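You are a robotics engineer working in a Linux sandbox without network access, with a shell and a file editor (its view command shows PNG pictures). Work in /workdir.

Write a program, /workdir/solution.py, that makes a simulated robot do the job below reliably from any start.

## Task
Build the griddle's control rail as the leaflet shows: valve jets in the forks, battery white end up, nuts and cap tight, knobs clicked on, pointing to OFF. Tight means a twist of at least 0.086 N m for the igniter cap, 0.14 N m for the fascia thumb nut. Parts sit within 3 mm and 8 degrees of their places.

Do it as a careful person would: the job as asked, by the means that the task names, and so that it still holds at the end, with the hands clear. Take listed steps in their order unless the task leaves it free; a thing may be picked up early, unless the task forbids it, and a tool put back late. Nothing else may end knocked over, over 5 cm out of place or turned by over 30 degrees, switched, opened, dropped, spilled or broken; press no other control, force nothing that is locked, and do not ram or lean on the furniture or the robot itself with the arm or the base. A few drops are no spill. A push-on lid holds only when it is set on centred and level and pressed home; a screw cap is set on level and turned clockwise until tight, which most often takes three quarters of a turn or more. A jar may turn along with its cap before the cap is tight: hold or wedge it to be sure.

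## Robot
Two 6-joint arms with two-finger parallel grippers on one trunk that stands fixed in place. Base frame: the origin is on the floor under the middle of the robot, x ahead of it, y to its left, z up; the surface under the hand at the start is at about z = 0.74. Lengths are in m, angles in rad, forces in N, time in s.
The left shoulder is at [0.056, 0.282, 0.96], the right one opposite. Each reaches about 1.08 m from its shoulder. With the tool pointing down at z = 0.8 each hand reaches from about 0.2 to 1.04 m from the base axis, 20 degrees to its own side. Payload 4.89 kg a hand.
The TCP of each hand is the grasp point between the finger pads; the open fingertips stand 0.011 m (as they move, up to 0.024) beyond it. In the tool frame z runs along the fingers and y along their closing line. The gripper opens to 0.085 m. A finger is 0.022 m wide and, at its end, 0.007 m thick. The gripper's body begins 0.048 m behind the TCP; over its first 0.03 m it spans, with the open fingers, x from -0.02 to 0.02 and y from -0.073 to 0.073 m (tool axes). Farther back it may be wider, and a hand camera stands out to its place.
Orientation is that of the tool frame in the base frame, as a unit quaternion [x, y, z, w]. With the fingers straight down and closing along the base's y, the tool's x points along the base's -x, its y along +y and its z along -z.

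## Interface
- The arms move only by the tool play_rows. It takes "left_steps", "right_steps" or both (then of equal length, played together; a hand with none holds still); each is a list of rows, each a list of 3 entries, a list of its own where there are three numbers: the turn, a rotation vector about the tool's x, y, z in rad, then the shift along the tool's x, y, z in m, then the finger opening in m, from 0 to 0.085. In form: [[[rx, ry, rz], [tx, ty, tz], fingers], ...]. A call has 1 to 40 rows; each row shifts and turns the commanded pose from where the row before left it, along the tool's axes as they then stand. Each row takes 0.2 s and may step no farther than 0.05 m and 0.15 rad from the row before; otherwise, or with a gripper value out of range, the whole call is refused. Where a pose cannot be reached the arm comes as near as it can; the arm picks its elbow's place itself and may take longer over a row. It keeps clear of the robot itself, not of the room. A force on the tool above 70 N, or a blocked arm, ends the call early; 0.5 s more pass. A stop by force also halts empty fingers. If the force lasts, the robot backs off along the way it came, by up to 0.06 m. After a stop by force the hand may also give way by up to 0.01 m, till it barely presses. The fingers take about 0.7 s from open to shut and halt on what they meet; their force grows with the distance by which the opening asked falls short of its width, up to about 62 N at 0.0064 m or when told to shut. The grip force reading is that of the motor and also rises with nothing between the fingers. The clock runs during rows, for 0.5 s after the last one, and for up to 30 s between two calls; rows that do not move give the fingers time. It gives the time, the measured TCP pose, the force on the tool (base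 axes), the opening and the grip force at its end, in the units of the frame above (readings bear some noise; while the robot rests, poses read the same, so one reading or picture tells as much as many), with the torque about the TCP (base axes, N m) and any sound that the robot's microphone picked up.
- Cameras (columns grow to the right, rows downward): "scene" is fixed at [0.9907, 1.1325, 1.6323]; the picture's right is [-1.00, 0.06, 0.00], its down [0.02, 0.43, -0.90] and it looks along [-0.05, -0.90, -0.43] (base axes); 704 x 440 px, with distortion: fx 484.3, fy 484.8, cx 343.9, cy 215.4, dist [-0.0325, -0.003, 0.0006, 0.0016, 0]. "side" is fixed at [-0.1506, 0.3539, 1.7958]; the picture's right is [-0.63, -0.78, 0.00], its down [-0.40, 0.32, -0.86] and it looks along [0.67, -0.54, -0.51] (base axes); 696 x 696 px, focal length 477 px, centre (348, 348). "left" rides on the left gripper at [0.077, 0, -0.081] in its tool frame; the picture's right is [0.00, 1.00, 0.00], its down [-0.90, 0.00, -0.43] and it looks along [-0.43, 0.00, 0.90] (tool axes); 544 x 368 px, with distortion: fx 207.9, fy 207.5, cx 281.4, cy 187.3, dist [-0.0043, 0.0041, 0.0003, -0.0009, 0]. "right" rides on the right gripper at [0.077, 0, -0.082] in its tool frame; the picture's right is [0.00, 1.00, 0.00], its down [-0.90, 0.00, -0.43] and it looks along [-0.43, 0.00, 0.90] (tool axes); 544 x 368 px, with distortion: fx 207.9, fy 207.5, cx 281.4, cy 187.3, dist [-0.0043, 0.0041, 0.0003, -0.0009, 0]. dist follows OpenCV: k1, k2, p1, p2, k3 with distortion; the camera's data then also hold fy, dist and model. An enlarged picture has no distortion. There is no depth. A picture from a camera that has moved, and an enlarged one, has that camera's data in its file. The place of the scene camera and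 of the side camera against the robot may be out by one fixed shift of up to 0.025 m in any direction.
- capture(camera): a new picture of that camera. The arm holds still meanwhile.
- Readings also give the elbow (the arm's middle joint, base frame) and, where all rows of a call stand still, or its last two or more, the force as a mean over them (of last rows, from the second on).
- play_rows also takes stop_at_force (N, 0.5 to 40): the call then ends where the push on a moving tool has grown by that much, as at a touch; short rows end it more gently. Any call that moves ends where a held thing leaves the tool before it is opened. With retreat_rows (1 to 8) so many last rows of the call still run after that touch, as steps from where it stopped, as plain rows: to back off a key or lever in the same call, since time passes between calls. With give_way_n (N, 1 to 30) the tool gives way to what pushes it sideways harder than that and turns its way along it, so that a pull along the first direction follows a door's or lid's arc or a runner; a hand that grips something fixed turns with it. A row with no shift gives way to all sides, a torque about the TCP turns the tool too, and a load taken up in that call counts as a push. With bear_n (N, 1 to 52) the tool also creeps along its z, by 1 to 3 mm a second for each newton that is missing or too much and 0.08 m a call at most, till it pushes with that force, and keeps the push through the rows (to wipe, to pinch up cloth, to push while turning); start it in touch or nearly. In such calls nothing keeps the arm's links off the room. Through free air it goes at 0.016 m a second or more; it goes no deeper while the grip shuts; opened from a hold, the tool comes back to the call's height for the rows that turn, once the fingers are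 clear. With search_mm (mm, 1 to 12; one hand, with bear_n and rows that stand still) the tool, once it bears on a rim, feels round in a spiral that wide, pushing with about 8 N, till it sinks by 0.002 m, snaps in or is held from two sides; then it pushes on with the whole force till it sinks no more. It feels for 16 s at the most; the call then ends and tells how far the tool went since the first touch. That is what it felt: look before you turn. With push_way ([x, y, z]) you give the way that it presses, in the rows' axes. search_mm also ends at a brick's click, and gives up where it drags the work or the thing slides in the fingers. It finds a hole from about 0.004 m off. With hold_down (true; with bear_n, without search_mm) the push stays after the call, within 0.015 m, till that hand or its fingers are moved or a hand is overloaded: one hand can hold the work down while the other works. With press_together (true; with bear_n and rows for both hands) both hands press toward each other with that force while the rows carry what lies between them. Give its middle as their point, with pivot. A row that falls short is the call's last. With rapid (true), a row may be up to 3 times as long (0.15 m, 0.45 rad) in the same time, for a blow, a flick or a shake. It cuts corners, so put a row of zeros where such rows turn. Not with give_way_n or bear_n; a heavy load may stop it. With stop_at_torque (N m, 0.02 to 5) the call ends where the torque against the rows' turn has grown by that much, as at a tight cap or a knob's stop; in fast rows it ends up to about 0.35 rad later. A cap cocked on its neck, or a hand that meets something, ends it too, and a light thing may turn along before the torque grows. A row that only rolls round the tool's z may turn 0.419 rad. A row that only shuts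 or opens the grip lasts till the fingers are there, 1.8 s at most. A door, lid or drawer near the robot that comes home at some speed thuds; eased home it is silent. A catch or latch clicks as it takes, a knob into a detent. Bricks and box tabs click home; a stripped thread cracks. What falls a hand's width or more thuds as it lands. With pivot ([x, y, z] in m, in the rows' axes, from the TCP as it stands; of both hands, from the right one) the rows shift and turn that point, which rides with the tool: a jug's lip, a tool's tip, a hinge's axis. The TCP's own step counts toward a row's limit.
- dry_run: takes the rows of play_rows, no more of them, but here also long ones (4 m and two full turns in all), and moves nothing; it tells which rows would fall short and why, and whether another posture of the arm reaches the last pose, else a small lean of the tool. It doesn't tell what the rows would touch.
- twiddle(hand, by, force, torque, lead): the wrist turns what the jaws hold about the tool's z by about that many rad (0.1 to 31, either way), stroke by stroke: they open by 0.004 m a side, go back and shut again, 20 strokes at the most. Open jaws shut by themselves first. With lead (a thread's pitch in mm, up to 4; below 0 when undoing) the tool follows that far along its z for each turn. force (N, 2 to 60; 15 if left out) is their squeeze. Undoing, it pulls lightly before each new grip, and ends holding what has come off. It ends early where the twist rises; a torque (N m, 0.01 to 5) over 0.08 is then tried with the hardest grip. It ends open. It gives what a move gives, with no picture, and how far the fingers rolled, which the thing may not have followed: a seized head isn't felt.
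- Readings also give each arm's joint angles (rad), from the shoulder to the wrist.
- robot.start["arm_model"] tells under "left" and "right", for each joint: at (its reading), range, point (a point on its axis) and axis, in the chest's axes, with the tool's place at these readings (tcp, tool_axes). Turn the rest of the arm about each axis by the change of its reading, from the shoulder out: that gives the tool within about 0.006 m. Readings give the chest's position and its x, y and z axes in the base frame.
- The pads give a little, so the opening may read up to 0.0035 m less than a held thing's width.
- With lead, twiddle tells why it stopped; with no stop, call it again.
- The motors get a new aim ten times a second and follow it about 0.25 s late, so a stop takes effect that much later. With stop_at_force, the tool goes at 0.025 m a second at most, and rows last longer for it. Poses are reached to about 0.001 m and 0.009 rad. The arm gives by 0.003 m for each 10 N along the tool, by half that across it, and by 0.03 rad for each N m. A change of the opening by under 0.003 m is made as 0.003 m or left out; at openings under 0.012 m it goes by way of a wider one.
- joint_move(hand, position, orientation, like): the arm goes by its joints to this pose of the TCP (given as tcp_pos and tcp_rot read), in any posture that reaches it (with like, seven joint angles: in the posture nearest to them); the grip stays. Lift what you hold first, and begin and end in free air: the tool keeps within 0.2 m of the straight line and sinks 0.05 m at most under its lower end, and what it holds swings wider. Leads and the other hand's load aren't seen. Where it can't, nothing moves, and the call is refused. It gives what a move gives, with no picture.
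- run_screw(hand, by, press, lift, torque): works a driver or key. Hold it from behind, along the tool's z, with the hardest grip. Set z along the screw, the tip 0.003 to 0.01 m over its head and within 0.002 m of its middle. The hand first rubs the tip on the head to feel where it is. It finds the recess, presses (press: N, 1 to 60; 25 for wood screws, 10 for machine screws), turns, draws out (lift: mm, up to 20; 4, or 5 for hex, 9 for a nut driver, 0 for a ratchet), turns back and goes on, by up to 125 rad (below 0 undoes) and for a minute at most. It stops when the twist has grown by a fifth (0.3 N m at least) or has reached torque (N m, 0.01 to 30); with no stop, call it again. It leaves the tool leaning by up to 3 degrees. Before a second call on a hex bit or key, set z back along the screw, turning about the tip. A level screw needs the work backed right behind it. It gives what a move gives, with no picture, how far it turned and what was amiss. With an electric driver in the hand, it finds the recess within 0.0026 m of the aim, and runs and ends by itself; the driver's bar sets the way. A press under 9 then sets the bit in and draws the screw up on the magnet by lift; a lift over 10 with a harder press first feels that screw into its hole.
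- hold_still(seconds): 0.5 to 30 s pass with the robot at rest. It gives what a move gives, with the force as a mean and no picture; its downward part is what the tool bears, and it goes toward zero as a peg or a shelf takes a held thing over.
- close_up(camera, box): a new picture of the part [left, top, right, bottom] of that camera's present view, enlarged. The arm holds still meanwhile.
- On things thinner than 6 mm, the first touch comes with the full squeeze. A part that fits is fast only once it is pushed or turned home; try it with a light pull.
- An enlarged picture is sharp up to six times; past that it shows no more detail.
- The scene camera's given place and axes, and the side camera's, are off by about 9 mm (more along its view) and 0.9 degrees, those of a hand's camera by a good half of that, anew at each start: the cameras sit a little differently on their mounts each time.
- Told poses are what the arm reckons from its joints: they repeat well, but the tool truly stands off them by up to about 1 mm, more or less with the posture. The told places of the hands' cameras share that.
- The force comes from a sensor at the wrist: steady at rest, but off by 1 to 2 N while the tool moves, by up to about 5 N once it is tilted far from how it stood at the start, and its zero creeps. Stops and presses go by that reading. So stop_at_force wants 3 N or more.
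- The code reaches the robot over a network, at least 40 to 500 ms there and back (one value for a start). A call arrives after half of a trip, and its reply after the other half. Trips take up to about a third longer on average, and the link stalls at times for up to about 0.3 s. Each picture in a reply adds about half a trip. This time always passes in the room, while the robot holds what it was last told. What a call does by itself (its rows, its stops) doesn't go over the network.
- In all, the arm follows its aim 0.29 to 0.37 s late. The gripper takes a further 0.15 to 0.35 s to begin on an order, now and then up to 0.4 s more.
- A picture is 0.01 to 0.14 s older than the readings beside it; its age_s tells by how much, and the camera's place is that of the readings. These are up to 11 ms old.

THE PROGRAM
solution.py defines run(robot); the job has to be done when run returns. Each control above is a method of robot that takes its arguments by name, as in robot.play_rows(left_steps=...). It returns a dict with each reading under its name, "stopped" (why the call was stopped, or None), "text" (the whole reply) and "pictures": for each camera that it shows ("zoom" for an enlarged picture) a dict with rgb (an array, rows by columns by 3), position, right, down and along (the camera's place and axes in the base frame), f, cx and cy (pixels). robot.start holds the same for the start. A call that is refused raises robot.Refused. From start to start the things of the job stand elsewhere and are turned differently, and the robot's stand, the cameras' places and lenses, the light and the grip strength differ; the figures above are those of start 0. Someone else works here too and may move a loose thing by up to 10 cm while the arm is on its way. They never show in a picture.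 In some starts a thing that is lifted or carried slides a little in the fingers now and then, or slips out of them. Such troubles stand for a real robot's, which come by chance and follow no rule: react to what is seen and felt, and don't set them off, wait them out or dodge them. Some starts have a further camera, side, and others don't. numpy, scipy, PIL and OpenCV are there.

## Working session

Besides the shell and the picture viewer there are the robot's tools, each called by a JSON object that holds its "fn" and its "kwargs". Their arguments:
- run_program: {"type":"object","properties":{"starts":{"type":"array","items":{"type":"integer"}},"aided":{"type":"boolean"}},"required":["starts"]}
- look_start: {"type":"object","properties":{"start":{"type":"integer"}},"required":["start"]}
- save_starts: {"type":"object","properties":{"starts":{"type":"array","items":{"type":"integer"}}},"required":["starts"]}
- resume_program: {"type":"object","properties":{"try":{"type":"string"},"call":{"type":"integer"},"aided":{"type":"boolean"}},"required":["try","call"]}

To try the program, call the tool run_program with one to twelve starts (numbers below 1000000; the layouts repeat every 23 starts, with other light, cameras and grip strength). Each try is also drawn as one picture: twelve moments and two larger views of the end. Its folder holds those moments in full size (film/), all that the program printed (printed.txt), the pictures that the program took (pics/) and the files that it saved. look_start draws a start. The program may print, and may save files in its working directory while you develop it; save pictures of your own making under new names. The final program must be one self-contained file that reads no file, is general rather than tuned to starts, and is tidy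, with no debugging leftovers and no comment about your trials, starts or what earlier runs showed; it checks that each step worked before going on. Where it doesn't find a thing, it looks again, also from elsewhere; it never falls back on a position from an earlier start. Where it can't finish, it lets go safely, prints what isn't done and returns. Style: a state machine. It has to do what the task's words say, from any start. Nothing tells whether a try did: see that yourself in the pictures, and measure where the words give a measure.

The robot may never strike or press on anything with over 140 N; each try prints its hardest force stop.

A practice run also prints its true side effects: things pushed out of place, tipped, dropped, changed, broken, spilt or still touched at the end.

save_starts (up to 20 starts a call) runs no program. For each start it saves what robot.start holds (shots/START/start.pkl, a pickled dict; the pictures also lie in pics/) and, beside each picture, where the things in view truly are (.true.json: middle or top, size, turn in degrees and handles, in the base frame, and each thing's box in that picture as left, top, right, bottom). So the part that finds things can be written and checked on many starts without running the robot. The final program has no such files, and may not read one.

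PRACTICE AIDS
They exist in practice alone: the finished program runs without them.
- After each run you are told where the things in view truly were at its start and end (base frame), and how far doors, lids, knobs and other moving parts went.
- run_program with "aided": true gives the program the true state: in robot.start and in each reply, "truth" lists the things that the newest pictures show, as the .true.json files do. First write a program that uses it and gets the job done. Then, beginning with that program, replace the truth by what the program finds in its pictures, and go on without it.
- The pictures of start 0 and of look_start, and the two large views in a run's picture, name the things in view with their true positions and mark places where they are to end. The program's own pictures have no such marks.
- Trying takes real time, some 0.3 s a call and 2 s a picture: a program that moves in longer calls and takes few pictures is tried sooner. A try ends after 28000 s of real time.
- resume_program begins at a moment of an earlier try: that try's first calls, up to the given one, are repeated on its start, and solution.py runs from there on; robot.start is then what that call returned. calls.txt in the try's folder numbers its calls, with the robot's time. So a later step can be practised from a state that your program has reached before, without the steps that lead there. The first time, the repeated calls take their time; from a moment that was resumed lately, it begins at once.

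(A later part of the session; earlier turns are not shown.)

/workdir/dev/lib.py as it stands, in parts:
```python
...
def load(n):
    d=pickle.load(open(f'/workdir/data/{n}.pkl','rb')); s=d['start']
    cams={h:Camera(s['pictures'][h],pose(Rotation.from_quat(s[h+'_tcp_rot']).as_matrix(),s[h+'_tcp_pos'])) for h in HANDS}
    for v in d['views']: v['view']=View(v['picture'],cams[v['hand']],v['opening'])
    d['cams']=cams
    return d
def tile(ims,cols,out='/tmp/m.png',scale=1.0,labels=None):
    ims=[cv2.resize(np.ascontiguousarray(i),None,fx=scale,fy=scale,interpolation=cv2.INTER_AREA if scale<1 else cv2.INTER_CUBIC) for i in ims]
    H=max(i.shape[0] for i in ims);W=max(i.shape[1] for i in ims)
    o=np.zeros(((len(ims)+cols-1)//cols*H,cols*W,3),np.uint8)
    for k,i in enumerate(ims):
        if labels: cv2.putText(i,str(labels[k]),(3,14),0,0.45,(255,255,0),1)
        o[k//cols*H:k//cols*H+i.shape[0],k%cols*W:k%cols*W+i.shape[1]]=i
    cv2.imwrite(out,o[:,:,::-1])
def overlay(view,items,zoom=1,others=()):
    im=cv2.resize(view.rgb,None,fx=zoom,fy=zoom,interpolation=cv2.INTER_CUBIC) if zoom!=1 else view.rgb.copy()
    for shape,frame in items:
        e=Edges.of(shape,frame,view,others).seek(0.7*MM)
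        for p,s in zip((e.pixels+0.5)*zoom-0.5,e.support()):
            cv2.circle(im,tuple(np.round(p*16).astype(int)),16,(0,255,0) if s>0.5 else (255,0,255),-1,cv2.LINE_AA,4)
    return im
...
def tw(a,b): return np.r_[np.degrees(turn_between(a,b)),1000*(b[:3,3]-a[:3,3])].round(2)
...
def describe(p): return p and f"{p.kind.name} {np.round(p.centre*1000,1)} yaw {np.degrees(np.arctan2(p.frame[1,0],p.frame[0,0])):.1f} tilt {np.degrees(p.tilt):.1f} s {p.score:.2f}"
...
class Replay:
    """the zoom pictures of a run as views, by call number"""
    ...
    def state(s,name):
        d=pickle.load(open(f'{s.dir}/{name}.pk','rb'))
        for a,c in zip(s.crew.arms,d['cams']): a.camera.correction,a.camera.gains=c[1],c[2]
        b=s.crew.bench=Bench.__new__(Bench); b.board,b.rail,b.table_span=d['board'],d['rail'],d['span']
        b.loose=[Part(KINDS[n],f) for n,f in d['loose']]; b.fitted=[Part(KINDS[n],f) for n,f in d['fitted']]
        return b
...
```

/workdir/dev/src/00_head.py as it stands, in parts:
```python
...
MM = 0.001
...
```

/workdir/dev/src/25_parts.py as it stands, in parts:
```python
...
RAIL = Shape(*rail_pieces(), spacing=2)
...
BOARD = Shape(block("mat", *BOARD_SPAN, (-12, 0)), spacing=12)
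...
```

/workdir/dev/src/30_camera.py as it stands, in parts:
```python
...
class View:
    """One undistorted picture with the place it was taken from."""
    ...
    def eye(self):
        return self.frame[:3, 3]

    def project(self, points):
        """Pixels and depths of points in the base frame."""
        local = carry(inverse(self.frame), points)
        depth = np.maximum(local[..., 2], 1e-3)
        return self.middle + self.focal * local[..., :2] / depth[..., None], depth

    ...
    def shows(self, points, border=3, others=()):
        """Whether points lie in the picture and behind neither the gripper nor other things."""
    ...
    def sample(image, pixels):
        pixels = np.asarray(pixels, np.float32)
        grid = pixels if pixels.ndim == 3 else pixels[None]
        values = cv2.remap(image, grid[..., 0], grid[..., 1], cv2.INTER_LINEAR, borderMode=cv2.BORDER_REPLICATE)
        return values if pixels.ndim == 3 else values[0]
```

{"fn": "run_program", "kwargs": {"starts": [4,5,6,7,8,9], "aided": true}}

```text
start 4: the program ran to its end; ended at 837 s after 456 calls; force stops 0; side effects: none; picture: runs/020_start4/film.png
truly, at the start (base frame, m): gas valve middle [0.823, 0.279, 0.783], turned -121.0 degrees; gas valve middle [0.912, 0.191, 0.783], turned 61.0 degrees; gas valve middle [0.67, 0.132, 0.783], turned 60.0 degrees; gas valve middle [0.763, 0.304, 0.783], turned -21.0 degrees; igniter barrel middle [0.735, 0.208, 0.778], turned 127.0 degrees; igniter battery middle [0.61, -0.146, 0.765], turned 130.0 degrees; control fascia middle [0.961, -0.076, 0.752], turned 92.0 degrees; burner knob middle [0.731, -0.557, 0.753], turned -93.0 degrees; burner knob middle [0.626, -0.457, 0.753], turned -29.0 degrees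; burner knob middle [0.879, -0.45, 0.765], turned 141.0 degrees; burner knob middle [0.924, -0.38, 0.765], turned 175.0 degrees; igniter cap middle [0.617, -0.276, 0.754], turned 151.0 degrees; fascia thumb nut middle [0.624, -0.233, 0.747], turned 177.0 degrees; fascia thumb nut middle [0.69, -0.3, 0.759], turned -90.0 degrees
truly, at the end (base frame, m): gas valve middle [0.81, -0.195, 0.823], turned -90.0 degrees; gas valve middle [0.81, -0.035, 0.823], turned -90.0 degrees; gas valve middle [0.81, -0.26, 0.823], turned -90.0 degrees; gas valve middle [0.81, 0.03, 0.823], turned -90.0 degrees; igniter barrel middle [0.795, -0.115, 0.818], turned 1.0 degrees; igniter battery middle [0.61, -0.146, 0.765], turned 130.0 degrees; control fascia middle [0.795, -0.115, 0.824], turned -90.0 degrees; burner knob middle [0.731, -0.557, 0.753], turned -93.0 degrees; burner knob middle [0.626, -0.457, 0.753], turned -29.0 degrees; burner knob middle [0.879, -0.45, 0.765], turned 141.0 degrees; burner knob middle [0.924, -0.38, 0.765], turned 175.0 degrees; igniter cap middle [0.617, -0.276, 0.754], turned 151.0 degrees; fascia thumb nut middle [0.624, -0.233, 0.747], turned 177.0 degrees; fascia thumb nut middle [0.69, -0.3, 0.759], turned -90.0 degrees
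haul: the fascia is not where it was
pick: the fingers met something on the way to the nut
pick: the fingers met something on the way to the nut
pick: the fingers met something on the way to the nut
pick: the fingers met something on the way to the nut
pick: the fingers met something on the way to the nut
pick: the fingers met something on the way to the nut
pick: the fingers met something on the way to the nut
pick: the fingers met something on the way to the nut
Not done: nut, battery, cap, knob

start 5: the program ran to its end; ended at 1617 s after 604 calls; force stops 0; side effects: none; picture: runs/020_start5/film.png
truly, at the start (base frame, m): gas valve middle [0.867, 0.33, 0.783], turned -144.0 degrees; gas valve middle [0.787, 0.327, 0.783], turned -76.0 degrees; gas valve middle [0.799, 0.423, 0.783], turned 154.0 degrees; gas valve middle [0.696, 0.154, 0.783], turned 75.0 degrees; igniter barrel middle [0.68, 0.243, 0.778], turned 150.0 degrees; igniter battery middle [0.635, -0.082, 0.765], turned -55.0 degrees; control fascia middle [0.902, 0.073, 0.757], turned 92.0 degrees; burner knob middle [0.617, -0.25, 0.753], turned 176.0 degrees; burner knob middle [0.72, -0.396, 0.76], turned -35.0 degrees; burner knob middle [0.753, -0.298, 0.765], turned -106.0 degrees; burner knob middle [0.839, -0.337, 0.765], turned 47.0 degrees; igniter cap middle [0.679, -0.089, 0.766], turned -41.0 degrees; fascia thumb nut middle [0.626, 0.006, 0.751], turned 92.0 degrees; fascia thumb nut middle [0.69, -0.15, 0.759], turned -90.0 degrees; gas rail middle [0.795, 0.048, 0.798], turned -90.0 degrees
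truly, at the end (base frame, m): gas valve middle [0.811, 0.114, 0.823], turned -90.0 degrees; gas valve middle [0.81, 0.179, 0.823], turned -90.0 degrees; gas valve middle [0.81, -0.046, 0.823], turned -90.0 degrees; gas valve middle [0.81, -0.111, 0.823], turned -92.0 degrees; igniter barrel middle [0.796, 0.034, 0.818], turned 90.0 degrees; igniter battery middle [0.635, -0.082, 0.765], turned -55.0 degrees; control fascia middle [0.796, 0.033, 0.824], turned -90.0 degrees; burner knob middle [0.617, -0.25, 0.753], turned 176.0 degrees; burner knob middle [0.72, -0.397, 0.759], turned -35.0 degrees; burner knob middle [0.754, -0.298, 0.765], turned -106.0 degrees; burner knob middle [0.839, -0.337, 0.765], turned 47.0 degrees; igniter cap middle [0.679, -0.089, 0.766], turned -41.0 degrees; fascia thumb nut middle [0.796, -0.161, 0.838], turned -37.0 degrees; fascia thumb nut middle [0.795, 0.229, 0.837], turned -83.0 degrees
fasten: the nut slipped from the fingers
choose: no loose nut is known
choose: no loose nut is known
choose: no loose nut is known
choose: no loose nut is known
pick: the nut is not where it was
choose: no loose nut is known
choose: no loose nut is known
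Not done: nut, battery, cap, knob

start 6: the program ran to its end; ended at 1288 s after 436 calls; force stops 0; side effects: none; picture: runs/020_start6/film.png
truly, at the start (base frame, m): gas valve middle [0.868, 0.283, 0.783], turned -90.0 degrees; gas valve middle [0.645, 0.246, 0.783], turned 50.0 degrees; gas valve middle [0.739, 0.199, 0.783], turned 155.0 degrees; gas valve middle [0.942, 0.195, 0.783], turned 124.0 degrees; igniter barrel middle [0.686, 0.096, 0.778], turned -124.0 degrees; igniter battery middle [0.705, -0.135, 0.777], turned -97.0 degrees; control fascia middle [0.96, -0.139, 0.752], turned 90.0 degrees; burner knob middle [0.844, -0.529, 0.765], turned 13.0 degrees; burner knob middle [0.723, -0.388, 0.765], turned -2.0 degrees; burner knob middle [0.835, -0.391, 0.765], turned 92.0 degrees; burner knob middle [0.937, -0.407, 0.765], turned 131.0 degrees; igniter cap middle [0.624, -0.141, 0.754], turned 146.0 degrees; fascia thumb nut middle [0.653, -0.073, 0.759], turned -34.0 degrees; fascia thumb nut middle [0.69, -0.3, 0.759], turned -90.0 degrees
truly, at the end (base frame, m): gas valve middle [0.809, -0.035, 0.823], turned -89.0 degrees; gas valve middle [0.809, -0.26, 0.823], turned -89.0 degrees; gas valve middle [0.809, 0.03, 0.823], turned -91.0 degrees; gas valve middle [0.809, -0.195, 0.823], turned -90.0 degrees; igniter barrel middle [0.794, -0.115, 0.818], turned 178.0 degrees; igniter battery middle [0.794, -0.115, 0.829], turned -103.0 degrees; control fascia middle [0.795, -0.115, 0.824], turned -90.0 degrees; burner knob middle [0.795, -0.035, 0.846], turned -90.0 degrees; burner knob middle [0.795, -0.195, 0.846], turned -90.0 degrees; burner knob middle [0.795, -0.26, 0.846], turned -90.0 degrees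; burner knob middle [0.795, 0.03, 0.846], turned -90.0 degrees; igniter cap middle [0.794, -0.115, 0.848], turned 106.0 degrees; fascia thumb nut middle [0.794, -0.31, 0.837], turned -76.0 degrees; fascia thumb nut middle [0.795, 0.08, 0.837], turned -88.0 degrees
The control rail is built.

start 7: the program ran to its end; ended at 1160 s after 462 calls; force stops 0; side effects: none; picture: runs/020_start7/film.png
truly, at the start (base frame, m): gas valve middle [0.722, 0.266, 0.783], turned -127.0 degrees; gas valve middle [0.929, 0.216, 0.783], turned -61.0 degrees; gas valve middle [0.765, 0.17, 0.783], turned -119.0 degrees; gas valve middle [0.674, 0.154, 0.783], turned 110.0 degrees; igniter barrel middle [0.654, 0.039, 0.778], turned 44.0 degrees; igniter battery middle [0.876, -0.074, 0.777], turned -5.0 degrees; control fascia middle [0.925, -0.115, 0.757], turned -90.0 degrees; burner knob middle [0.812, -0.558, 0.753], turned 122.0 degrees; burner knob middle [0.633, -0.407, 0.759], turned -35.0 degrees; burner knob middle [0.9, -0.456, 0.765], turned 0.0 degrees; burner knob middle [0.743, -0.377, 0.765], turned -67.0 degrees; igniter cap middle [0.607, -0.06, 0.754], turned 173.0 degrees; fascia thumb nut middle [0.634, -0.111, 0.749], turned -64.0 degrees; fascia thumb nut middle [0.677, -0.29, 0.759], turned 16.0 degrees; gas rail middle [0.795, -0.102, 0.798], turned -90.0 degrees
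truly, at the end (base frame, m): gas valve middle [0.81, 0.031, 0.823], turned -89.0 degrees; gas valve middle [0.81, -0.034, 0.823], turned -88.0 degrees; gas valve middle [0.81, -0.194, 0.823], turned -88.0 degrees; gas valve middle [0.81, -0.259, 0.823], turned -88.0 degrees; igniter barrel middle [0.795, -0.115, 0.818], turned -2.0 degrees; igniter battery middle [0.796, -0.114, 0.829], turned -14.0 degrees; control fascia middle [0.795, -0.114, 0.824], turned -90.0 degrees; burner knob middle [0.795, 0.031, 0.846], turned -90.0 degrees; burner knob middle [0.795, -0.26, 0.846], turned -91.0 degrees; burner knob middle [0.795, -0.195, 0.846], turned -91.0 degrees; burner knob middle [0.795, -0.035, 0.846], turned -91.0 degrees; igniter cap middle [0.795, -0.115, 0.848], turned 135.0 degrees; fascia thumb nut middle [0.795, -0.31, 0.837], turned -98.0 degrees; fascia thumb nut middle [0.795, 0.08, 0.837], turned 35.0 degrees
The control rail is built.

start 8: the program ran to its end; ended at 983 s after 346 calls; force stops 0; side effects: none; picture: runs/020_start8/film.png
truly, at the start (base frame, m): gas valve middle [0.687, 0.22, 0.783], turned 64.0 degrees; gas valve middle [0.686, 0.152, 0.783], turned 178.0 degrees; gas valve middle [0.901, 0.172, 0.783], turned 99.0 degrees; gas valve middle [0.751, 0.234, 0.783], turned 8.0 degrees; igniter barrel middle [0.693, 0.097, 0.778], turned -3.0 degrees; igniter battery middle [0.87, -0.096, 0.777], turned 68.0 degrees; control fascia middle [0.925, -0.165, 0.757], turned -90.0 degrees; burner knob middle [0.839, -0.58, 0.765], turned 43.0 degrees; burner knob middle [0.705, -0.582, 0.765], turned 11.0 degrees; burner knob middle [0.766, -0.43, 0.765], turned -174.0 degrees; burner knob middle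 [0.934, -0.448, 0.765], turned -56.0 degrees; igniter cap middle [0.59, -0.308, 0.754], turned -155.0 degrees; fascia thumb nut middle [0.608, -0.234, 0.747], turned 20.0 degrees; fascia thumb nut middle [0.712, -0.344, 0.759], turned 130.0 degrees; gas rail middle [0.795, -0.152, 0.798], turned -90.0 degrees; griddle board middle [0.81, -0.165, 0.753], turned -90.0 degrees
truly, at the end (base frame, m): gas valve middle [0.81, -0.245, 0.823], turned -90.0 degrees; gas valve middle [0.81, -0.31, 0.823], turned -90.0 degrees; gas valve middle [0.81, -0.02, 0.823], turned -91.0 degrees; gas valve middle [0.81, -0.085, 0.823], turned -90.0 degrees; igniter barrel middle [0.795, -0.165, 0.818], turned -90.0 degrees; igniter battery middle [0.87, -0.096, 0.777], turned 68.0 degrees; control fascia middle [0.794, -0.165, 0.824], turned -90.0 degrees; burner knob middle [0.839, -0.58, 0.765], turned 43.0 degrees; burner knob middle [0.705, -0.582, 0.765], turned 11.0 degrees; burner knob middle [0.766, -0.43, 0.765], turned -174.0 degrees; burner knob middle [0.934, -0.448, 0.765], turned -56.0 degrees; igniter cap middle [0.59, -0.308, 0.754], turned -155.0 degrees; fascia thumb nut middle [0.608, -0.234, 0.747], turned 20.0 degrees; fascia thumb nut middle [0.712, -0.344, 0.759], turned 130.0 degrees
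pick: the valve slipped from the fingers
choose: there is no way to take a nut
choose: there is no way to take a nut
choose: there is no way to take a nut
choose: there is no way to take a nut
choose: there is no way to take a nut
choose: there is no way to take a nut
choose: there is no way to take a nut
choose: there is no way to take a nut
Not done: nut, battery, cap, knob

start 9: the program ran to its end; ended at 1293 s after 532 calls; force stops 0; side effects: none; picture: runs/020_start9/film.png
truly, at the start (base frame, m): gas valve middle [0.843, 0.263, 0.783], turned 150.0 degrees; gas valve middle [0.987, 0.218, 0.783], turned -131.0 degrees; gas valve middle [0.718, 0.269, 0.783], turned 102.0 degrees; gas valve middle [0.723, 0.098, 0.783], turned -133.0 degrees; igniter barrel middle [0.743, -0.001, 0.778], turned -13.0 degrees; igniter battery middle [0.671, -0.12, 0.765], turned 103.0 degrees; control fascia middle [0.975, -0.115, 0.757], turned -90.0 degrees; burner knob middle [0.775, -0.548, 0.759], turned 160.0 degrees; burner knob middle [0.678, -0.372, 0.758], turned -134.0 degrees; burner knob middle [0.829, -0.384, 0.765], turned -10.0 degrees; burner knob middle [0.917, -0.518, 0.765], turned 162.0 degrees; igniter cap middle [0.73, -0.119, 0.766], turned 31.0 degrees; fascia thumb nut middle [0.679, -0.289, 0.747], turned 61.0 degrees; fascia thumb nut middle [0.74, -0.3, 0.759], turned -90.0 degrees
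truly, at the end (base frame, m): gas valve middle [0.86, 0.029, 0.823], turned -90.0 degrees; gas valve middle [0.86, -0.196, 0.823], turned -91.0 degrees; gas valve middle [0.86, -0.036, 0.823], turned -90.0 degrees; gas valve middle [0.86, -0.261, 0.823], turned -90.0 degrees; igniter barrel middle [0.845, -0.116, 0.818], turned -92.0 degrees; igniter battery middle [0.845, -0.115, 0.829], turned 92.0 degrees; control fascia middle [0.845, -0.116, 0.824], turned -90.0 degrees; burner knob middle [0.846, -0.261, 0.846], turned -91.0 degrees; burner knob middle [0.846, 0.029, 0.846], turned -90.0 degrees; burner knob middle [0.846, -0.036, 0.846], turned -89.0 degrees; burner knob middle [0.846, -0.196, 0.846], turned -91.0 degrees; igniter cap middle [0.845, -0.116, 0.848], turned 1.0 degrees; fascia thumb nut middle [0.845, -0.311, 0.837], turned 47.0 degrees; fascia thumb nut middle [0.845, 0.079, 0.837], turned -120.0 degrees
pick: the knob is not where it was
line_up: the knob slipped from the fingers
The control rail is built.
```

```bash
cd /workdir; n=$(grep -n 'DONE fascia' runs/020_start4/log.txt | cut -d: -f1); sed -n "$n,+32p" runs/020_start4/log.txt | cut -c1-260; grep -n 'SETBACK' runs/020_start{4,5,8,9}/log.txt | cut -c1-200 | head -30
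```

```text
[286] DONE fascia
[286] SAVED state6.pk
[286] STATE choose
[286] MOVE nut [ 623.4 -233.   745.7] yaw 3.2 tilt 0.4 s 0.80 ('right', True, 0.004) [0.7949 0.0804 0.8294]
[286] STATE pick
[287]    . 6 r  [ 623.5 -233.9  833. ] F [ 1.1 -0.9  0.2] M [ 0.13  0.18 -0.01] w 0.0328 
[288]    * close_up right t=None
[288] refound nut [ 623.4 -233.4  745.6] yaw 3.8 tilt 0.4 s 0.82 [-0.0318 -0.3842 -0.0785]
[289]    . 2 r  [ 623.5 -233.8  826.5] F [-0.2 -0.6  0.9] M [ 0.08 -0.01  0.01] w 0.0328 
[290]    > 13 r {'stop_at_force': 5} [ 624.6 -233.9  775.2] F [2.2 0.  2.1] M [0.09 0.09 0.  ] w 0.0328 stopped in row 13 (right hand): the force on the tool changed by as much as was asked
[291]    . 3 r  [ 622.4 -233.2  831.5] F [ 0.8 -0.2  0. ] M [ 0.02  0.13 -0.02] w 0.0328 
[291] SETBACK the fingers met something on the way to the nut
[291] STATE recover
[292]    > hold_still r {'seconds': 0.5} [ 622.2 -233.2  831.6] F [ 1.  -0.3  0.2] M [ 0.03  0.16 -0.03] w 0.0328 
[293]    . 7 r  [ 621.9 -234.   881.5] F [ 1.  -0.8  0.2] M [ 0.13  0.15 -0.02] w 0.0328 
[293] STATE look_round
[294]    . 13 r  [ 477.2 -599.8 1047.8] F [ 1.3 -0.3  0.2] M [ 0.04  0.22 -0.01] w 0.0328 
[295]    . 2 r  [ 480.4 -600.  1049.4] F [ 0.4 -0.7 -0.3] M [0.1  0.07 0.02] w 0.0328 
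[296]    . 12 l  [ 749.1  272.1 1048.4] F [-0.3  0.4  1.1] M [-0.08 -0.08  0.02] w 0.0852 
[297]    * close_up left t=None
[298]    . 7 l  [ 749.1   12.5 1049.3] F [-0.1  0.6  0.7] M [-0.1  -0.01  0.01] w 0.0852 
[299]    * close_up left t=None
[300]    . 15 l  [ 479.6  600.4 1049.4] F [-0.4  0.2  1. ] M [-0.01 -0.08  0.01] w 0.0852 
[301]    . 13 r  [ 750.7 -132.3 1047. ] F [ 0.5 -1.5 -0.1] M [0.22 0.06 0.  ] w 0.0852 
[302]    * close_up right t=None
[303]    . 7 r  [ 750.4 -383.2 1048.1] F [ 1.4 -0.8  0.6] M [ 0.13  0.2  -0.03] w 0.0852 
[304]    * close_up right t=None
[305]    . 7 r  [ 750.7 -632.3 1048.6] F [ 0.8 -0.2  0.6] M [ 0.01  0.12 -0.03] w 0.0852 
[306]    * close_up right t=None
[306] track 0.73 [ 0.    0.   -0.11  0.03 -0.77  0.51]
[306] still there knob [ 625.9 -456.5  752.8] yaw 60.9 tilt 0.0 s 0.80 0.8068
[306] still there battery [ 609.6 -146.3  765.1] yaw 0.1 tilt 0.0 s 0.91 0.8027
[306] still there cap [ 616.5 -276.2  754.2] yaw 3.4 tilt 0.0 s 0.78 0.8185
runs/020_start4/log.txt:385:[231] SETBACK the fascia is not where it was
runs/020_start4/log.txt:495:[291] SETBACK the fingers met something on the way to the nut
runs/020_start4/log.txt:544:[315] SETBACK the fingers met something on the way to the nut
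runs/020_start4/log.txt:592:[338] SETBACK the fingers met something on the way to the nut
runs/020_start4/log.txt:640:[361] SETBACK the fingers met something on the way to the nut
runs/020_start4/log.txt:688:[384] SETBACK the fingers met something on the way to the nut
runs/020_start4/log.txt:736:[407] SETBACK the fingers met something on the way to the nut
runs/020_start4/log.txt:784:[430] SETBACK the fingers met something on the way to the nut
runs/020_start4/log.txt:832:[453] SETBACK the fingers met something on the way to the nut
runs/020_start5/log.txt:510:[299] SETBACK the nut slipped from the fingers
runs/020_start5/log.txt:554:[323] SETBACK no loose nut is known
runs/020_start5/log.txt:662:[398] SETBACK no loose nut is known
runs/020_start5/log.txt:735:[445] SETBACK no loose nut is known
runs/020_start5/log.txt:813:[496] SETBACK no loose nut is known
runs/020_start5/log.txt:855:[515] SETBACK the nut is not where it was
runs/020_start5/log.txt:918:[554] SETBACK no loose nut is known
runs/020_start5/log.txt:991:[601] SETBACK no loose nut is known
runs/020_start8/log.txt:257:[157] SETBACK the valve slipped from the fingers
runs/020_start8/log.txt:444:[251] SETBACK there is no way to take a nut
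runs/020_start8/log.txt:480:[265] SETBACK there is no way to take a nut
runs/020_start8/log.txt:515:[278] SETBACK there is no way to take a nut
runs/020_start8/log.txt:551:[292] SETBACK there is no way to take a nut
runs/020_start8/log.txt:586:[305] SETBACK there is no way to take a nut
runs/020_start8/log.txt:621:[318] SETBACK there is no way to take a nut
runs/020_start8/log.txt:656:[331] SETBACK there is no way to take a nut
runs/020_start8/log.txt:691:[344] SETBACK there is no way to take a nut
runs/020_start9/log.txt:737:[425] SETBACK the knob is not where it was
runs/020_start9/log.txt:848:[490] SETBACK the knob slipped from the fingers
```

```bash
cd /workdir/dev && cat > /tmp/t.py <<'EOF'
exec(open('lib.py').read())
for run in ('020_start4','020_start5','020_start6','020_start7','020_start8','020_start9'):
    r=Replay(run); b=r.state('state6'); print(run,tw(np.eye(4),b.board),tw(np.eye(4),b.rail),np.round(b.table_span))
    print([l[:200] for l in r.log if 'gauge' in l])
r=Replay('020_start4'); b=r.state('state6'); v=r(288)
ims=[overlay(v,[(BOARD,b.board)]+[p.body for p in b.loose],1)]
r=Replay('020_start8'); b=r.state('state6')
n=[n for n in r.shots if n>251][:5]
v=r(n[3]); ims.append(overlay(v,[(BOARD,b.board)]+[p.body for p in b.loose],1))
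for p in b.loose: print(describe(p))
tile(ims,2)
EOF
python3 /tmp/t.py
```

```text
020_start4 [   0.      0.     -0.07  796.51 -113.7   752.36] [   0.      0.     -0.05  794.72 -114.64  752.36] [[-220.  200.]
 [-616.  532.]]
['[26] gauge right [ 0.7948 -0.1151  0.7517] [ 0.7966 -0.1131  0.7517] [0.8  0.68 0.76 0.74 0.74 0.7  0.78] [-0.0011  0.0022 -0.0043]', '[41] gauge left [ 0.7944 -0.1154  0.7531] [ 0.7964 -0.1143  0.7531] [0.78 0.74 0.68 0.73 0.69 0.67 0.76] [-0.0018 -0.0042 -0.0085]']
020_start5 [  0.     0.    -0.   795.19  34.37 751.96] [  0.     0.    -0.24 796.13  33.44 751.96] [[-216.  200.]
 [-704.  524.]]
['[26] gauge right [0.7945 0.0345 0.7512] [0.7964 0.0351 0.7512] [0.78 0.72 0.72 0.76 0.73 0.68 0.78] [ 0.0042 -0.0031 -0.0004]', '[41] gauge left [0.7954 0.034  0.7528] [0.794  0.0337 0.7528] [0.77 0.76 0.78 0.72 0.72 0.67 0.8 ] [-0.0012  0.0049 -0.0047]']
020_start6 [   0.      0.      0.38  797.17 -114.21  753.7 ] [   0.      0.      0.08  794.88 -114.71  753.7 ] [[-220.  200.]
 [-620.  532.]]
['[26] gauge right [ 0.7941 -0.1147  0.7542] [ 0.7962 -0.1126  0.7542] [0.7  0.71 0.67 0.71 0.74 0.64 0.77] [0.0012 0.0034 0.0038]', '[41] gauge left [ 0.794  -0.1151  0.7533] [ 0.7982 -0.1158  0.7533] [0.79 0.77 0.8  0.77 0.74 0.7  0.78] [ 0.0037  0.0038 -0.0019]']
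020_start7 [   0.      0.      0.05  792.92 -114.76  752.49] [   0.      0.      0.13  794.17 -115.1   752.49] [[-216.  200.]
 [-616.  536.]]
['[26] gauge right [ 0.7943 -0.1149  0.7522] [ 0.7933 -0.1128  0.7522] [0.75 0.72 0.65 0.68 0.72 0.64 0.75] [-0.0019 -0.0016  0.0039]', '[41] gauge left [ 0.7936 -0.1141  0.7528] [ 0.7925 -0.1167  0.7528] [0.73 0.74 0.64 0.71 0.69 0.65 0.7 ] [0.0034 0.0044 0.0018]']
020_start8 [   0.      0.      0.07  796.96 -164.6   752.39] [   0.      0.      0.03  794.01 -166.09  752.39] [[-220.  200.]
 [-564.  452.]]
['[26] gauge right [ 0.7943 -0.1657  0.7518] [ 0.7964 -0.1646  0.7518] [0.82 0.75 0.74 0.75 0.75 0.71 0.78] [-0.0027 -0.0033 -0.0009]', '[41] gauge left [ 0.7946 -0.1652  0.753 ] [ 0.7975 -0.1646  0.753 ] [0.81 0.75 0.72 0.72 0.75 0.68 0.73] [0.0002 0.0007 0.01  ]']
020_start9 [   0.      0.     -0.06  843.56 -114.84  752.77] [   0.      0.      0.08  844.48 -116.88  752.77] [[-216.  200.]
 [-616.  532.]]
['[26] gauge right [ 0.8449 -0.1163  0.7523] [ 0.8452 -0.1144  0.7523] [0.77 0.75 0.78 0.77 0.76 0.71 0.77] [0.0043 0.0056 0.003 ]', '[41] gauge left [ 0.8435 -0.1163  0.7533] [ 0.8419 -0.1153  0.7533] [0.76 0.78 0.74 0.69 0.71 0.69 0.73] [ 0.0015  0.0055 -0.0018]']
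nut [ 711.5 -344.7  757.9] yaw 1.8 tilt 0.3 s 0.00
nut [ 711.4 -344.7  757.9] yaw 1.8 tilt 0.2 s 0.00
knob [ 765.3 -430.5  765.2] yaw -84.4 tilt 0.0 s 0.00
knob [ 933.8 -448.1  764.8] yaw 34.3 tilt 0.0 s 0.00
knob [ 837.6 -580.2  765.4] yaw 133.6 tilt 0.0 s 0.00
knob [ 704.1 -582.1  765.3] yaw 101.3 tilt 0.0 s 0.00
cap [ 588.8 -309.1  759.2] yaw 4.5 tilt 3.5 s 0.00
battery [869.2 -96.7 777.3] yaw -3.6 tilt 0.0 s 0.00
```

View /tmp/m.png

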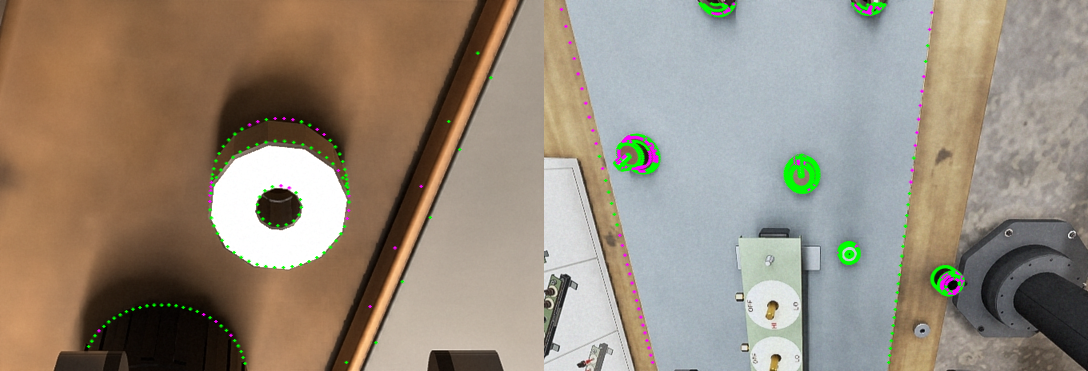

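```bash
cd /workdir && sed -n 488,515p runs/020_start5/log.txt | cut -c1-420; echo; sed -n 243,258p runs/020_start8/log.txt | cut -c1-250; echo; sed -n 836,850p runs/020_start9/log.txt | cut -c1-250; python3 - <<'EOF'
import json,glob
for f in glob.glob('/workdir/shots/8/pics/*.true.json')+glob.glob('/workdir/shots/8/*.true.json'):
    d=json.load(open(f)); 
    for t in (d if isinstance(d,list) else d.get('things',[])):
        if 'board' in t['name']: print(f,t)
EOF
```

```text
[285] track 0.81 [ 0.    0.    0.   -0.63  0.47  0.27]
[285] counterpart [ 0.   -0.   -0.    0.26  0.4   0.  ]
[285] STATE fasten
[286]    . 2 r  [ 793.6 -160.4  894. ] F [0.1 1.4 0.3] M [-0.2   0.    0.01] w 0.0219 
[287]    . 2 r  [ 793.6 -160.7  877.8] F [-0.3  1.5  0.1] M [-0.23 -0.04  0.02] w 0.0219 
[288]    . 2 r  [ 793.7 -160.7  876.7] F [-0.3  0.7  0.2] M [-0.12 -0.05  0.02] w 0.0219 
[289]    > 12 r {'stop_at_force': 4} [ 793.2 -160.1  865.7] F [-0.8  1.1  1.5] M [-0.11 -0.02  0.05] w 0.0219 stopped in row 8 (right hand): the force on the tool changed by as much as was asked
[289] touch (8.83, array([-0.96,  0.55]), array([0.06, 0.33, 0.06]))
[290]    > 6 r {'bear_n': 10} [ 793.3 -160.1  865.7] F [-5.7  2.3  9. ] M [-0.17  0.07  0.05] w 0.0219 
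[290] height (8.83, array([-0.86,  0.55]), array([0.06, 0.33, 0.06]))
[291]    > 6 r {'bear_n': 2} [ 793.3 -160.1  865.7] F [-3.4  2.5  1.5] M [-0.22  0.02  0.05] w 0.0219 
[292]    > twiddle r {'by': 20.943951023931955, 'force': 15, 'torque': 0.14, 'lead': 1.0} [ 794.8 -160.1  864.7] F [0.2 1.  0.1] M [-0.15  0.01  0.03] w 0.0328 fingers rolled: 18.5 | strokes: 7
[293]    . 21 r  [ 794.5 -159.7  865. ] F [0.2 0.3 0. ] M [-0.06  0.    0.02] w 0.0328 
[293] twiddled (8.13, array([0.33, 1.06]), array([0.03, 0.1 , 0.06]))
[294]    > twiddle r {'by': 20.943951023931955, 'force': 15, 'torque': 0.14, 'lead': 1.0} [ 795.1 -159.9  863.7] F [-0.1  1.1  0.5] M [-0.18 -0.03  0.02] w 0.0328 fingers rolled: 18.5 | strokes: 7
[295]    . 21 r  [ 794.5 -160.9  863.5] F [0.1 0.7 0.2] M [-0.12  0.01  0.04] w 0.0328 
[295] twiddled (6.63, array([ 0.33, -0.14]), array([ 0.03,  0.1 , -0.06]))
[296]    > twiddle r {'by': 20.943951023931955, 'force': 15, 'torque': 0.14, 'lead': 1.0} [ 794.6 -160.1  863.9] F [-0.2  0.7 -0.2] M [-0.11 -0.06  0.02] w 0.0328 fingers rolled: 0.663 | strokes: 2 | stopped: the twist at the wrist rose to the torque asked for
[297]    . 3 r  [ 794.4 -161.1  863.8] F [0.1 0.5 0.3] M [-0.1   0.02  0.03] w 0.0328 
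[297] twiddled (6.93, array([ 0.23, -0.34]), array([ 0.03,  0.1 , -0.17]))
[298]    > twiddle r {'by': -25, 'force': 30, 'lead': -1.0} [ 794.2 -160.   868.7] F [1.2 1.2 1.4] M [-0.12  0.07  0.02] w 0.0 fingers rolled: -8.919 | strokes: 5 | stopped: the grip shut on nothing
[299]    . 1 r  [ 794.2 -160.   868.7] F [0.3 0.8 0.6] M [-0.14  0.07  0.03] w 0.0 
[299] SETBACK the nut slipped from the fingers
[299] STATE recover
[300]    > hold_still r {'seconds': 0.5} [ 794.2 -160.   868.7] F [0.3 0.7 0.6] M [-0.09  0.06  0.03] w 0.0 
[301]    . 1 r  [ 794.2 -160.   868.7] F [0.4 1.1 0.9] M [-0.16  0.06  0.04] w 0.0 
[302]    . 7 r  [ 794.3 -160.   919.1] F [0.3 1.1 0.2] M [-0.16  0.05  0.01] w 0.0 
[302] STATE look_round

[149] SAVED state3.pk
[149] STATE choose
[149] MOVE valve [900.8 172.4 783.2] yaw -170.7 tilt 0.0 s 0.80 ('left', True, 0.004) [ 0.7941 -0.0854  0.7924]
[149] STATE pick
[150]    . 13 r  [ 479.6 -598.9 1052.3] F [ 1.1 -0.2 -0.9] M [0.04 0.17 0.  ] w 0.0307 
[151]    . 15 l  [913.8 174.4 855.6] F [-1.1  0.3  0.5] M [-0.05 -0.15 -0.02] w 0.0332 
[152]    * close_up left t=None
[152] refound valve [901.2 172.5 783.2] yaw -170.6 tilt 0.0 s 0.79 [ 0.3623  0.1513 -0.0043]
[153]    . 2 l  [914.8 173.  850.5] F [-1.5  0.4  0.3] M [-0.05 -0.19  0.  ] w 0.0332 
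[154]    > 12 l {'stop_at_force': 5} [914.8 173.  791. ] F [-1.1  0.1 -0.2] M [ 0.   -0.16  0.01] w 0.0332 
[155]    . 2 l  [914.9 173.1 790.6] F [-1.1  0.3 -0.3] M [-0.02 -0.16  0.01] w 0.0332 
[156]    . 1 l  [914.9 173.2 790.8] F [-1.2  1.3  0.7] M [-0.01 -0.16  0.  ] w 0.022 
[156] shut 0.0218 0.022
[157]    > 4 l  [914.8 174.2 820.7] F [-0.2  0.2 -0.4] M [-0.03 -0.01 -0.01] w 0.0  | stopped in row 4 (left hand): the held thing left the tool
[157] SETBACK the valve slipped from the fingers
[157] STATE recover

[482]    . 15 r  [ 479.4 -600.6 1048.8] F [-0.3 -0.4  0.3] M [ 0.08 -0.03  0.01] w 0.0365 
[483]    . 19 l  [ 728.9 -165.   850.3] F [ 0.2 -0.2 -0.1] M [ 0.02  0.03 -0.01] w 0.0352 
[484]    * close_up left t=None
[484] refound knob [ 730.1 -165.4  765.9] yaw -29.9 tilt 0.0 s 0.75 [-0.5055 -0.7333  0.2765]
[485]    . 2 l  [ 728.7 -165.8  846. ] F [-0.2  0.1  0. ] M [-0.04 -0.03  0.  ] w 0.0352 
[486]    > 13 l {'stop_at_force': 5} [ 728.7 -165.7  785.3] F [-0.6 -0.7  0.3] M [ 0.07 -0.08  0.  ] w 0.0352 
[487]    . 2 l  [ 728.7 -165.8  785.5] F [-0.4 -0.7  0.2] M [ 0.06 -0.05  0.  ] w 0.0352 
[488]    . 1 l  [ 728.7 -165.7  785.5] F [-0.3 -0.4  0.3] M [ 0.03 -0.05  0.  ] w 0.0237 
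[488] shut 0.0241 0.0237
[489]    . 4 l  [ 728.5 -165.1  815.7] F [ 0.2 -0.3 -0.2] M [ 0.04  0.02 -0.02] w 0.0237 
[489] STATE line_up
[490]    > 10 l  [791.5 -80.  914.7] F [-0.4 -1.  -0.1] M [ 0.12 -0.08  0.  ] w 0.0  | heard: thud | stopped in row 6 (left hand): the held thing left the tool
[490] SETBACK the knob slipped from the fingers
[490] STATE recover
[491]    > hold_still r {'seconds': 0.5} [ 479.6 -600.1 1048.9] F [-0.2 -0.8 -1.2] M [ 0.11 -0.04 -0.01] w 0.0365 
/workdir/shots/8/pics/000_side.true.json {'name': 'griddle board', 'centre': [0.81, -0.165, 0.753], 'size': [0.84, 0.33, 0.026], 'yaw': -90.0, 'tilt': 0, 'foot_top_z': [0.74, 0.766], 'box': [304, 399, 519, 653]}
/workdir/shots/8/pics/000_scene.true.json {'name': 'griddle board', 'centre': [0.81, -0.165, 0.753], 'size': [0.84, 0.33, 0.026], 'yaw': -90.0, 'tilt': 0, 'foot_top_z': [0.74, 0.766], 'box': [202, 151, 522, 254]}
/workdir/shots/8/pics/000_right.true.json {'name': 'griddle board', 'centre': [0.81, -0.165, 0.753], 'size': [0.84, 0.33, 0.026], 'yaw': -90.0, 'tilt': 0, 'foot_top_z': [0.74, 0.766], 'box': [136, 162, 564, 294]}
/workdir/shots/8/pics/000_left.true.json {'name': 'griddle board', 'centre': [0.81, -0.165, 0.753], 'size': [0.84, 0.33, 0.026], 'yaw': -90.0, 'tilt': 0, 'foot_top_z': [0.74, 0.766], 'box': [-3, 176, 324, 282]}
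```

```bash
cd /workdir && for r in 019_start1 019_start2 019_start3 020_start5 020_start6 020_start7 020_start9; do echo == $r; grep -A0 'MOVE nut\|MOVE cap\|twiddled\|twists\|> twiddle\|\] touch (\|DONE nut\|DONE cap' runs/$r/log.txt | awk '/MOVE (nut|cap)/{f=1} f' | awk '/MOVE/{f=1;print substr($0,1,16)} /DONE/{f=0} f&&!/MOVE/' | sed -E "s/.*> twiddle . \{'by': ([-0-9.]{4})[^}]*\} \[[^]]* ([0-9.]+) *\].* w ([0-9.]+) /  TW \1 z\2 w\3 /; s/the twist at the wrist rose to the torque asked for/TORQUE/; s/, array.*//; s/^\[[0-9]*\] //; s/fingers rolled://" | tr '\n' ' ' | sed 's/\[[0-9]*\] MOVE/\nMOVE/g; s/MOVE/\nMOVE/g' | grep TW | tr -s ' '; done
```

```text
== 019_start1
MOVE nut [ -- touch (6.65 -- TW 20.9 z862.1 w0.0328 | 18.5 | strokes: 7 -- twiddled (3.75 TW 20.9 z859.6 w0.0324 | 18.5 | strokes: 7 -- twiddled (1.65 TW 20.9 z859.5 w0.0324 | 0.681 | strokes: 2 | stopped: TORQUE -- twiddled (1.45 -- twists [0.12 0.2 0.17 0.17 0.28] -- twists [0.12 0.2 0.17 0.17 0.28 0.38] -- 
MOVE nut [ -- touch (6.78 -- TW 20.9 z862. w0.0324 | 18.326 | strokes: 7 -- twiddled (3.59 TW 20.9 z860.5 w0.0324 | 18.326 | strokes: 7 -- twiddled (1.88 TW 20.9 z860.3 w0.0324 | 1.065 | strokes: 3 | stopped: TORQUE -- twiddled (2.29 -- twists [0.18 0.26 0.3 ] -- 
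MOVE cap [ -- touch (4.26 -- TW 8.37 z867.1 w0.0423 | 8.378 | strokes: 4 -- twiddled (1.46 TW 8.37 z865.7 w0.0423 | 4.363 | strokes: 4 | stopped: TORQUE -- twiddled (0.16 -- twists [0.22 0.3 ] -- 
== 019_start2
MOVE nut [ -- touch (5.91 -- TW 20.9 z860.8 w0.0324 | 18.326 | strokes: 7 -- twiddled (3.01 TW 20.9 z858.3 w0.0328 | 18.326 | strokes: 7 -- twiddled (0.72 TW 20.9 z858.3 w0.0324 | 1.065 | strokes: 3 | stopped: TORQUE -- twiddled (0.52 -- twists [0.3 0.22] -- 
MOVE nut [ -- touch (13.85 -- TW 20.9 z862.2 w0.0324 | 18.326 | strokes: 7 -- twiddled (4.15 TW 20.9 z859.4 w0.0328 | 18.326 | strokes: 7 -- twiddled (1.05 TW 20.9 z859.1 w0.0324 | 1.082 | strokes: 3 | stopped: TORQUE -- twiddled (0.85 -- twists [0.32 0.25] -- 
MOVE cap [ -- touch (3.56 -- TW 8.37 z866. w0.0424 | 8.378 | strokes: 4 -- twiddled (0.87 TW 8.37 z864.5 w0.0436 | 4.363 | strokes: 4 | stopped: TORQUE -- twiddled (-0.53 -- twists [0.24 0.31] -- 
== 019_start3
MOVE nut [ -- touch (6.23 -- TW 20.9 z861. w0.0323 18.5 | strokes: 7 -- twiddled (4.03 TW 20.9 z858.5 w0.0323 18.5 | strokes: 7 -- twiddled (1.13 TW 20.9 z858.8 w0.0327 0.681 | strokes: 2 | stopped: TORQUE -- twiddled (1.73 -- twists [0.23 0.25] -- 
MOVE nut [ -- touch (6.46 -- TW 20.9 z860.9 w0.0323 18.326 | strokes: 7 -- twiddled (3.26 TW 20.9 z859. w0.0327 18.326 | strokes: 7 -- twiddled (0.86 TW 20.9 z858.6 w0.0323 1.082 | strokes: 3 | stopped: TORQUE -- twiddled (1.16 -- twists [0.21 0.29] -- 
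MOVE cap [ -- touch (9.43 -- TW 8.37 z865.3 w0.0422 8.378 | strokes: 4 -- twiddled (0.73 TW 8.37 z864.2 w0.0436 4.381 | strokes: 4 | stopped: TORQUE -- twiddled (0.33 -- twists [0.21 0.3 ] -- 
== 020_start5
MOVE nut [ -- touch (5.2 -- TW 20.9 z858.7 w0.0325 18.5 | strokes: 7 -- twiddled (1.51 TW 20.9 z856. w0.0328 18.326 | strokes: 7 -- twiddled (-1.1 TW 20.9 z855.7 w0.0325 0.663 | strokes: 2 | stopped: TORQUE -- twiddled (-1.5 -- twists [0.28 0.34] -- 
MOVE nut [ -- touch (8.83 -- TW 20.9 z864.7 w0.0328 18.5 | strokes: 7 -- twiddled (8.13 TW 20.9 z863.7 w0.0328 18.5 | strokes: 7 -- twiddled (6.63 TW 20.9 z863.9 w0.0328 0.663 | strokes: 2 | stopped: TORQUE -- twiddled (6.93 > twiddle r {'by': -25, 'force': 30, 'lead': -1.0} [ 794.2 -160. 868.7] F [1.2 1.2 1.4] M [-0.12 0.07 0.02] w 0.0 -8.919 | strokes: 5 | stopped: the grip shut on nothing -- 
== 020_start6
MOVE nut [ -- touch (5.77 -- TW 20.9 z861.5 w0.0328 18.326 | strokes: 7 -- twiddled (2.27 TW 20.9 z858.8 w0.0325 18.326 | strokes: 7 -- twiddled (-0.53 TW 20.9 z858.4 w0.0336 1.344 | strokes: 3 | stopped: TORQUE -- twiddled (-1.03 -- twists [0.19 0.28 0.14 0.16 0.19] -- twists [0.19 0.28 0.14 0.16 0.19 0.31 0.32] -- 
MOVE nut [ -- touch (6.61 -- TW 20.9 z863.3 w0.0328 18.5 | strokes: 7 -- twiddled (4.41 TW 20.9 z861.1 w0.0325 18.5 | strokes: 7 -- twiddled (1.91 TW 20.9 z860.8 w0.0325 0.663 | strokes: 2 | stopped: TORQUE -- twiddled (1.91 -- twists [0.36 0.36] -- 
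MOVE cap [ -- touch (3.81 -- TW 8.37 z867.8 w0.0429 8.378 | strokes: 4 -- twiddled (1.21 TW 8.37 z866.5 w0.0429 4.311 | strokes: 4 | stopped: TORQUE -- twiddled (-0.09 -- twists [0.23 0.31] -- 
== 020_start7
MOVE nut [ -- touch (13.15 -- TW 20.9 z861.2 w0.0324 18.5 | strokes: 7 -- twiddled (4.45 TW 20.9 z859.3 w0.0327 18.5 | strokes: 7 -- twiddled (2.65 TW 20.9 z859.4 w0.0327 0.663 | strokes: 2 | stopped: TORQUE -- twiddled (2.95 -- twists [0.32 0.35] -- 
MOVE nut [ -- touch (6.13 -- TW 20.9 z860.2 w0.0324 18.326 | strokes: 7 -- twiddled (2.03 TW 20.9 z857.3 w0.0327 18.326 | strokes: 7 -- twiddled (-0.97 TW 20.9 z857.1 w0.0327 1.065 | strokes: 3 | stopped: TORQUE -- twiddled (-0.87 -- twists [0.21 0.19 0.26 0.23] -- 
MOVE cap [ -- touch (2.89 -- TW 8.37 z866. w0.0424 8.378 | strokes: 4 -- twiddled (0.29 TW 8.37 z864.7 w0.0435 4.328 | strokes: 4 | stopped: TORQUE -- twiddled (-0.61 -- twists [0.23 0.31] -- 
== 020_start9
MOVE nut [ -- touch (6.2 -- TW 20.9 z862. w0.0323 | 18.326 | strokes: 7 -- twiddled (4.4 TW 20.9 z860.2 w0.0323 | 18.326 | strokes: 7 -- twiddled (2.2 TW 20.9 z860.2 w0.0323 | 1.065 | strokes: 3 | stopped: TORQUE -- twiddled (2.5 -- twists [0.35 0.33] -- 
MOVE nut [ -- touch (13.04 -- TW 20.9 z861.8 w0.0323 | 18.326 | strokes: 7 -- twiddled (4.04 TW 20.9 z860.4 w0.0323 | 18.326 | strokes: 7 -- twiddled (2.44 TW 20.9 z860.2 w0.0323 | 1.065 | strokes: 3 | stopped: TORQUE -- twiddled (1.74 -- twists [0.34 0.24] -- 
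MOVE cap [ -- touch (3.36 -- TW 8.37 z865.4 w0.0422 | 8.378 | strokes: 4 -- twiddled (1.16 TW 8.37 z864.7 w0.0435 | 4.346 | strokes: 4 | stopped: TORQUE -- twiddled (0.36 -- twists [0.21 0.31] -- 
```

```bash
cd /workdir/dev && cat > /tmp/t.py <<'EOF'
exec(open('lib.py').read())
ims=[]
for run,cx,cy in (('020_start4',.795,-.115),('020_start6',.795,-.115),('020_start7',.795,-.115),('020_start9',.845,-.115)):
    r=Replay(run); b=r.state('state1')
    # profiles across the edges of the true board in all close views
    for name,axis,val in (('near',0,-.15),('far',0,.18),('left',1,.42),('right',1,-.42)):
        best=None
        for n in list(r.shots)[:45]:
            v=r(n)
            s=np.arange(-.4,.4,.004) if axis==0 else np.arange(-.14,.17,.004)
            P=np.zeros((len(s),3)); P[:,axis]=val; P[:,1-axis]=s; P+= [cx,cy,.752]
            ok=v.shows(P,20,[(RAIL,b.rail)])
            if ok.sum()>5:
                sc=(v.focal/v.project(P[ok])[1]).mean()
                if best is None or sc>best[0]: best=sc,v,P[ok],n
        if best is None: ims.append(np.zeros((60,240,3),np.uint8)); continue
        sc,v,P,n=best
        d=np.arange(-12,12,.1)*MM
        G=P[:,None,:]+d[None,:,None]*np.eye(3)[axis]
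        im=View.sample(v.rgb,v.project(G)[0]); im=cv2.resize(im,(240,60)); im[:8,120]=(0,255,0); im[:4,::10]=(255,0,0)
        cv2.putText(im,f'{name} {sc/1000:.1f} eye{(v.eye-P.mean(0))[axis]*1000:.0f}',(2,55),0,.4,(0,255,255),1); ims.append(im)
tile(ims,4,scale=1.2)
EOF
python3 /tmp/t.py
```

```text
(no output)
```

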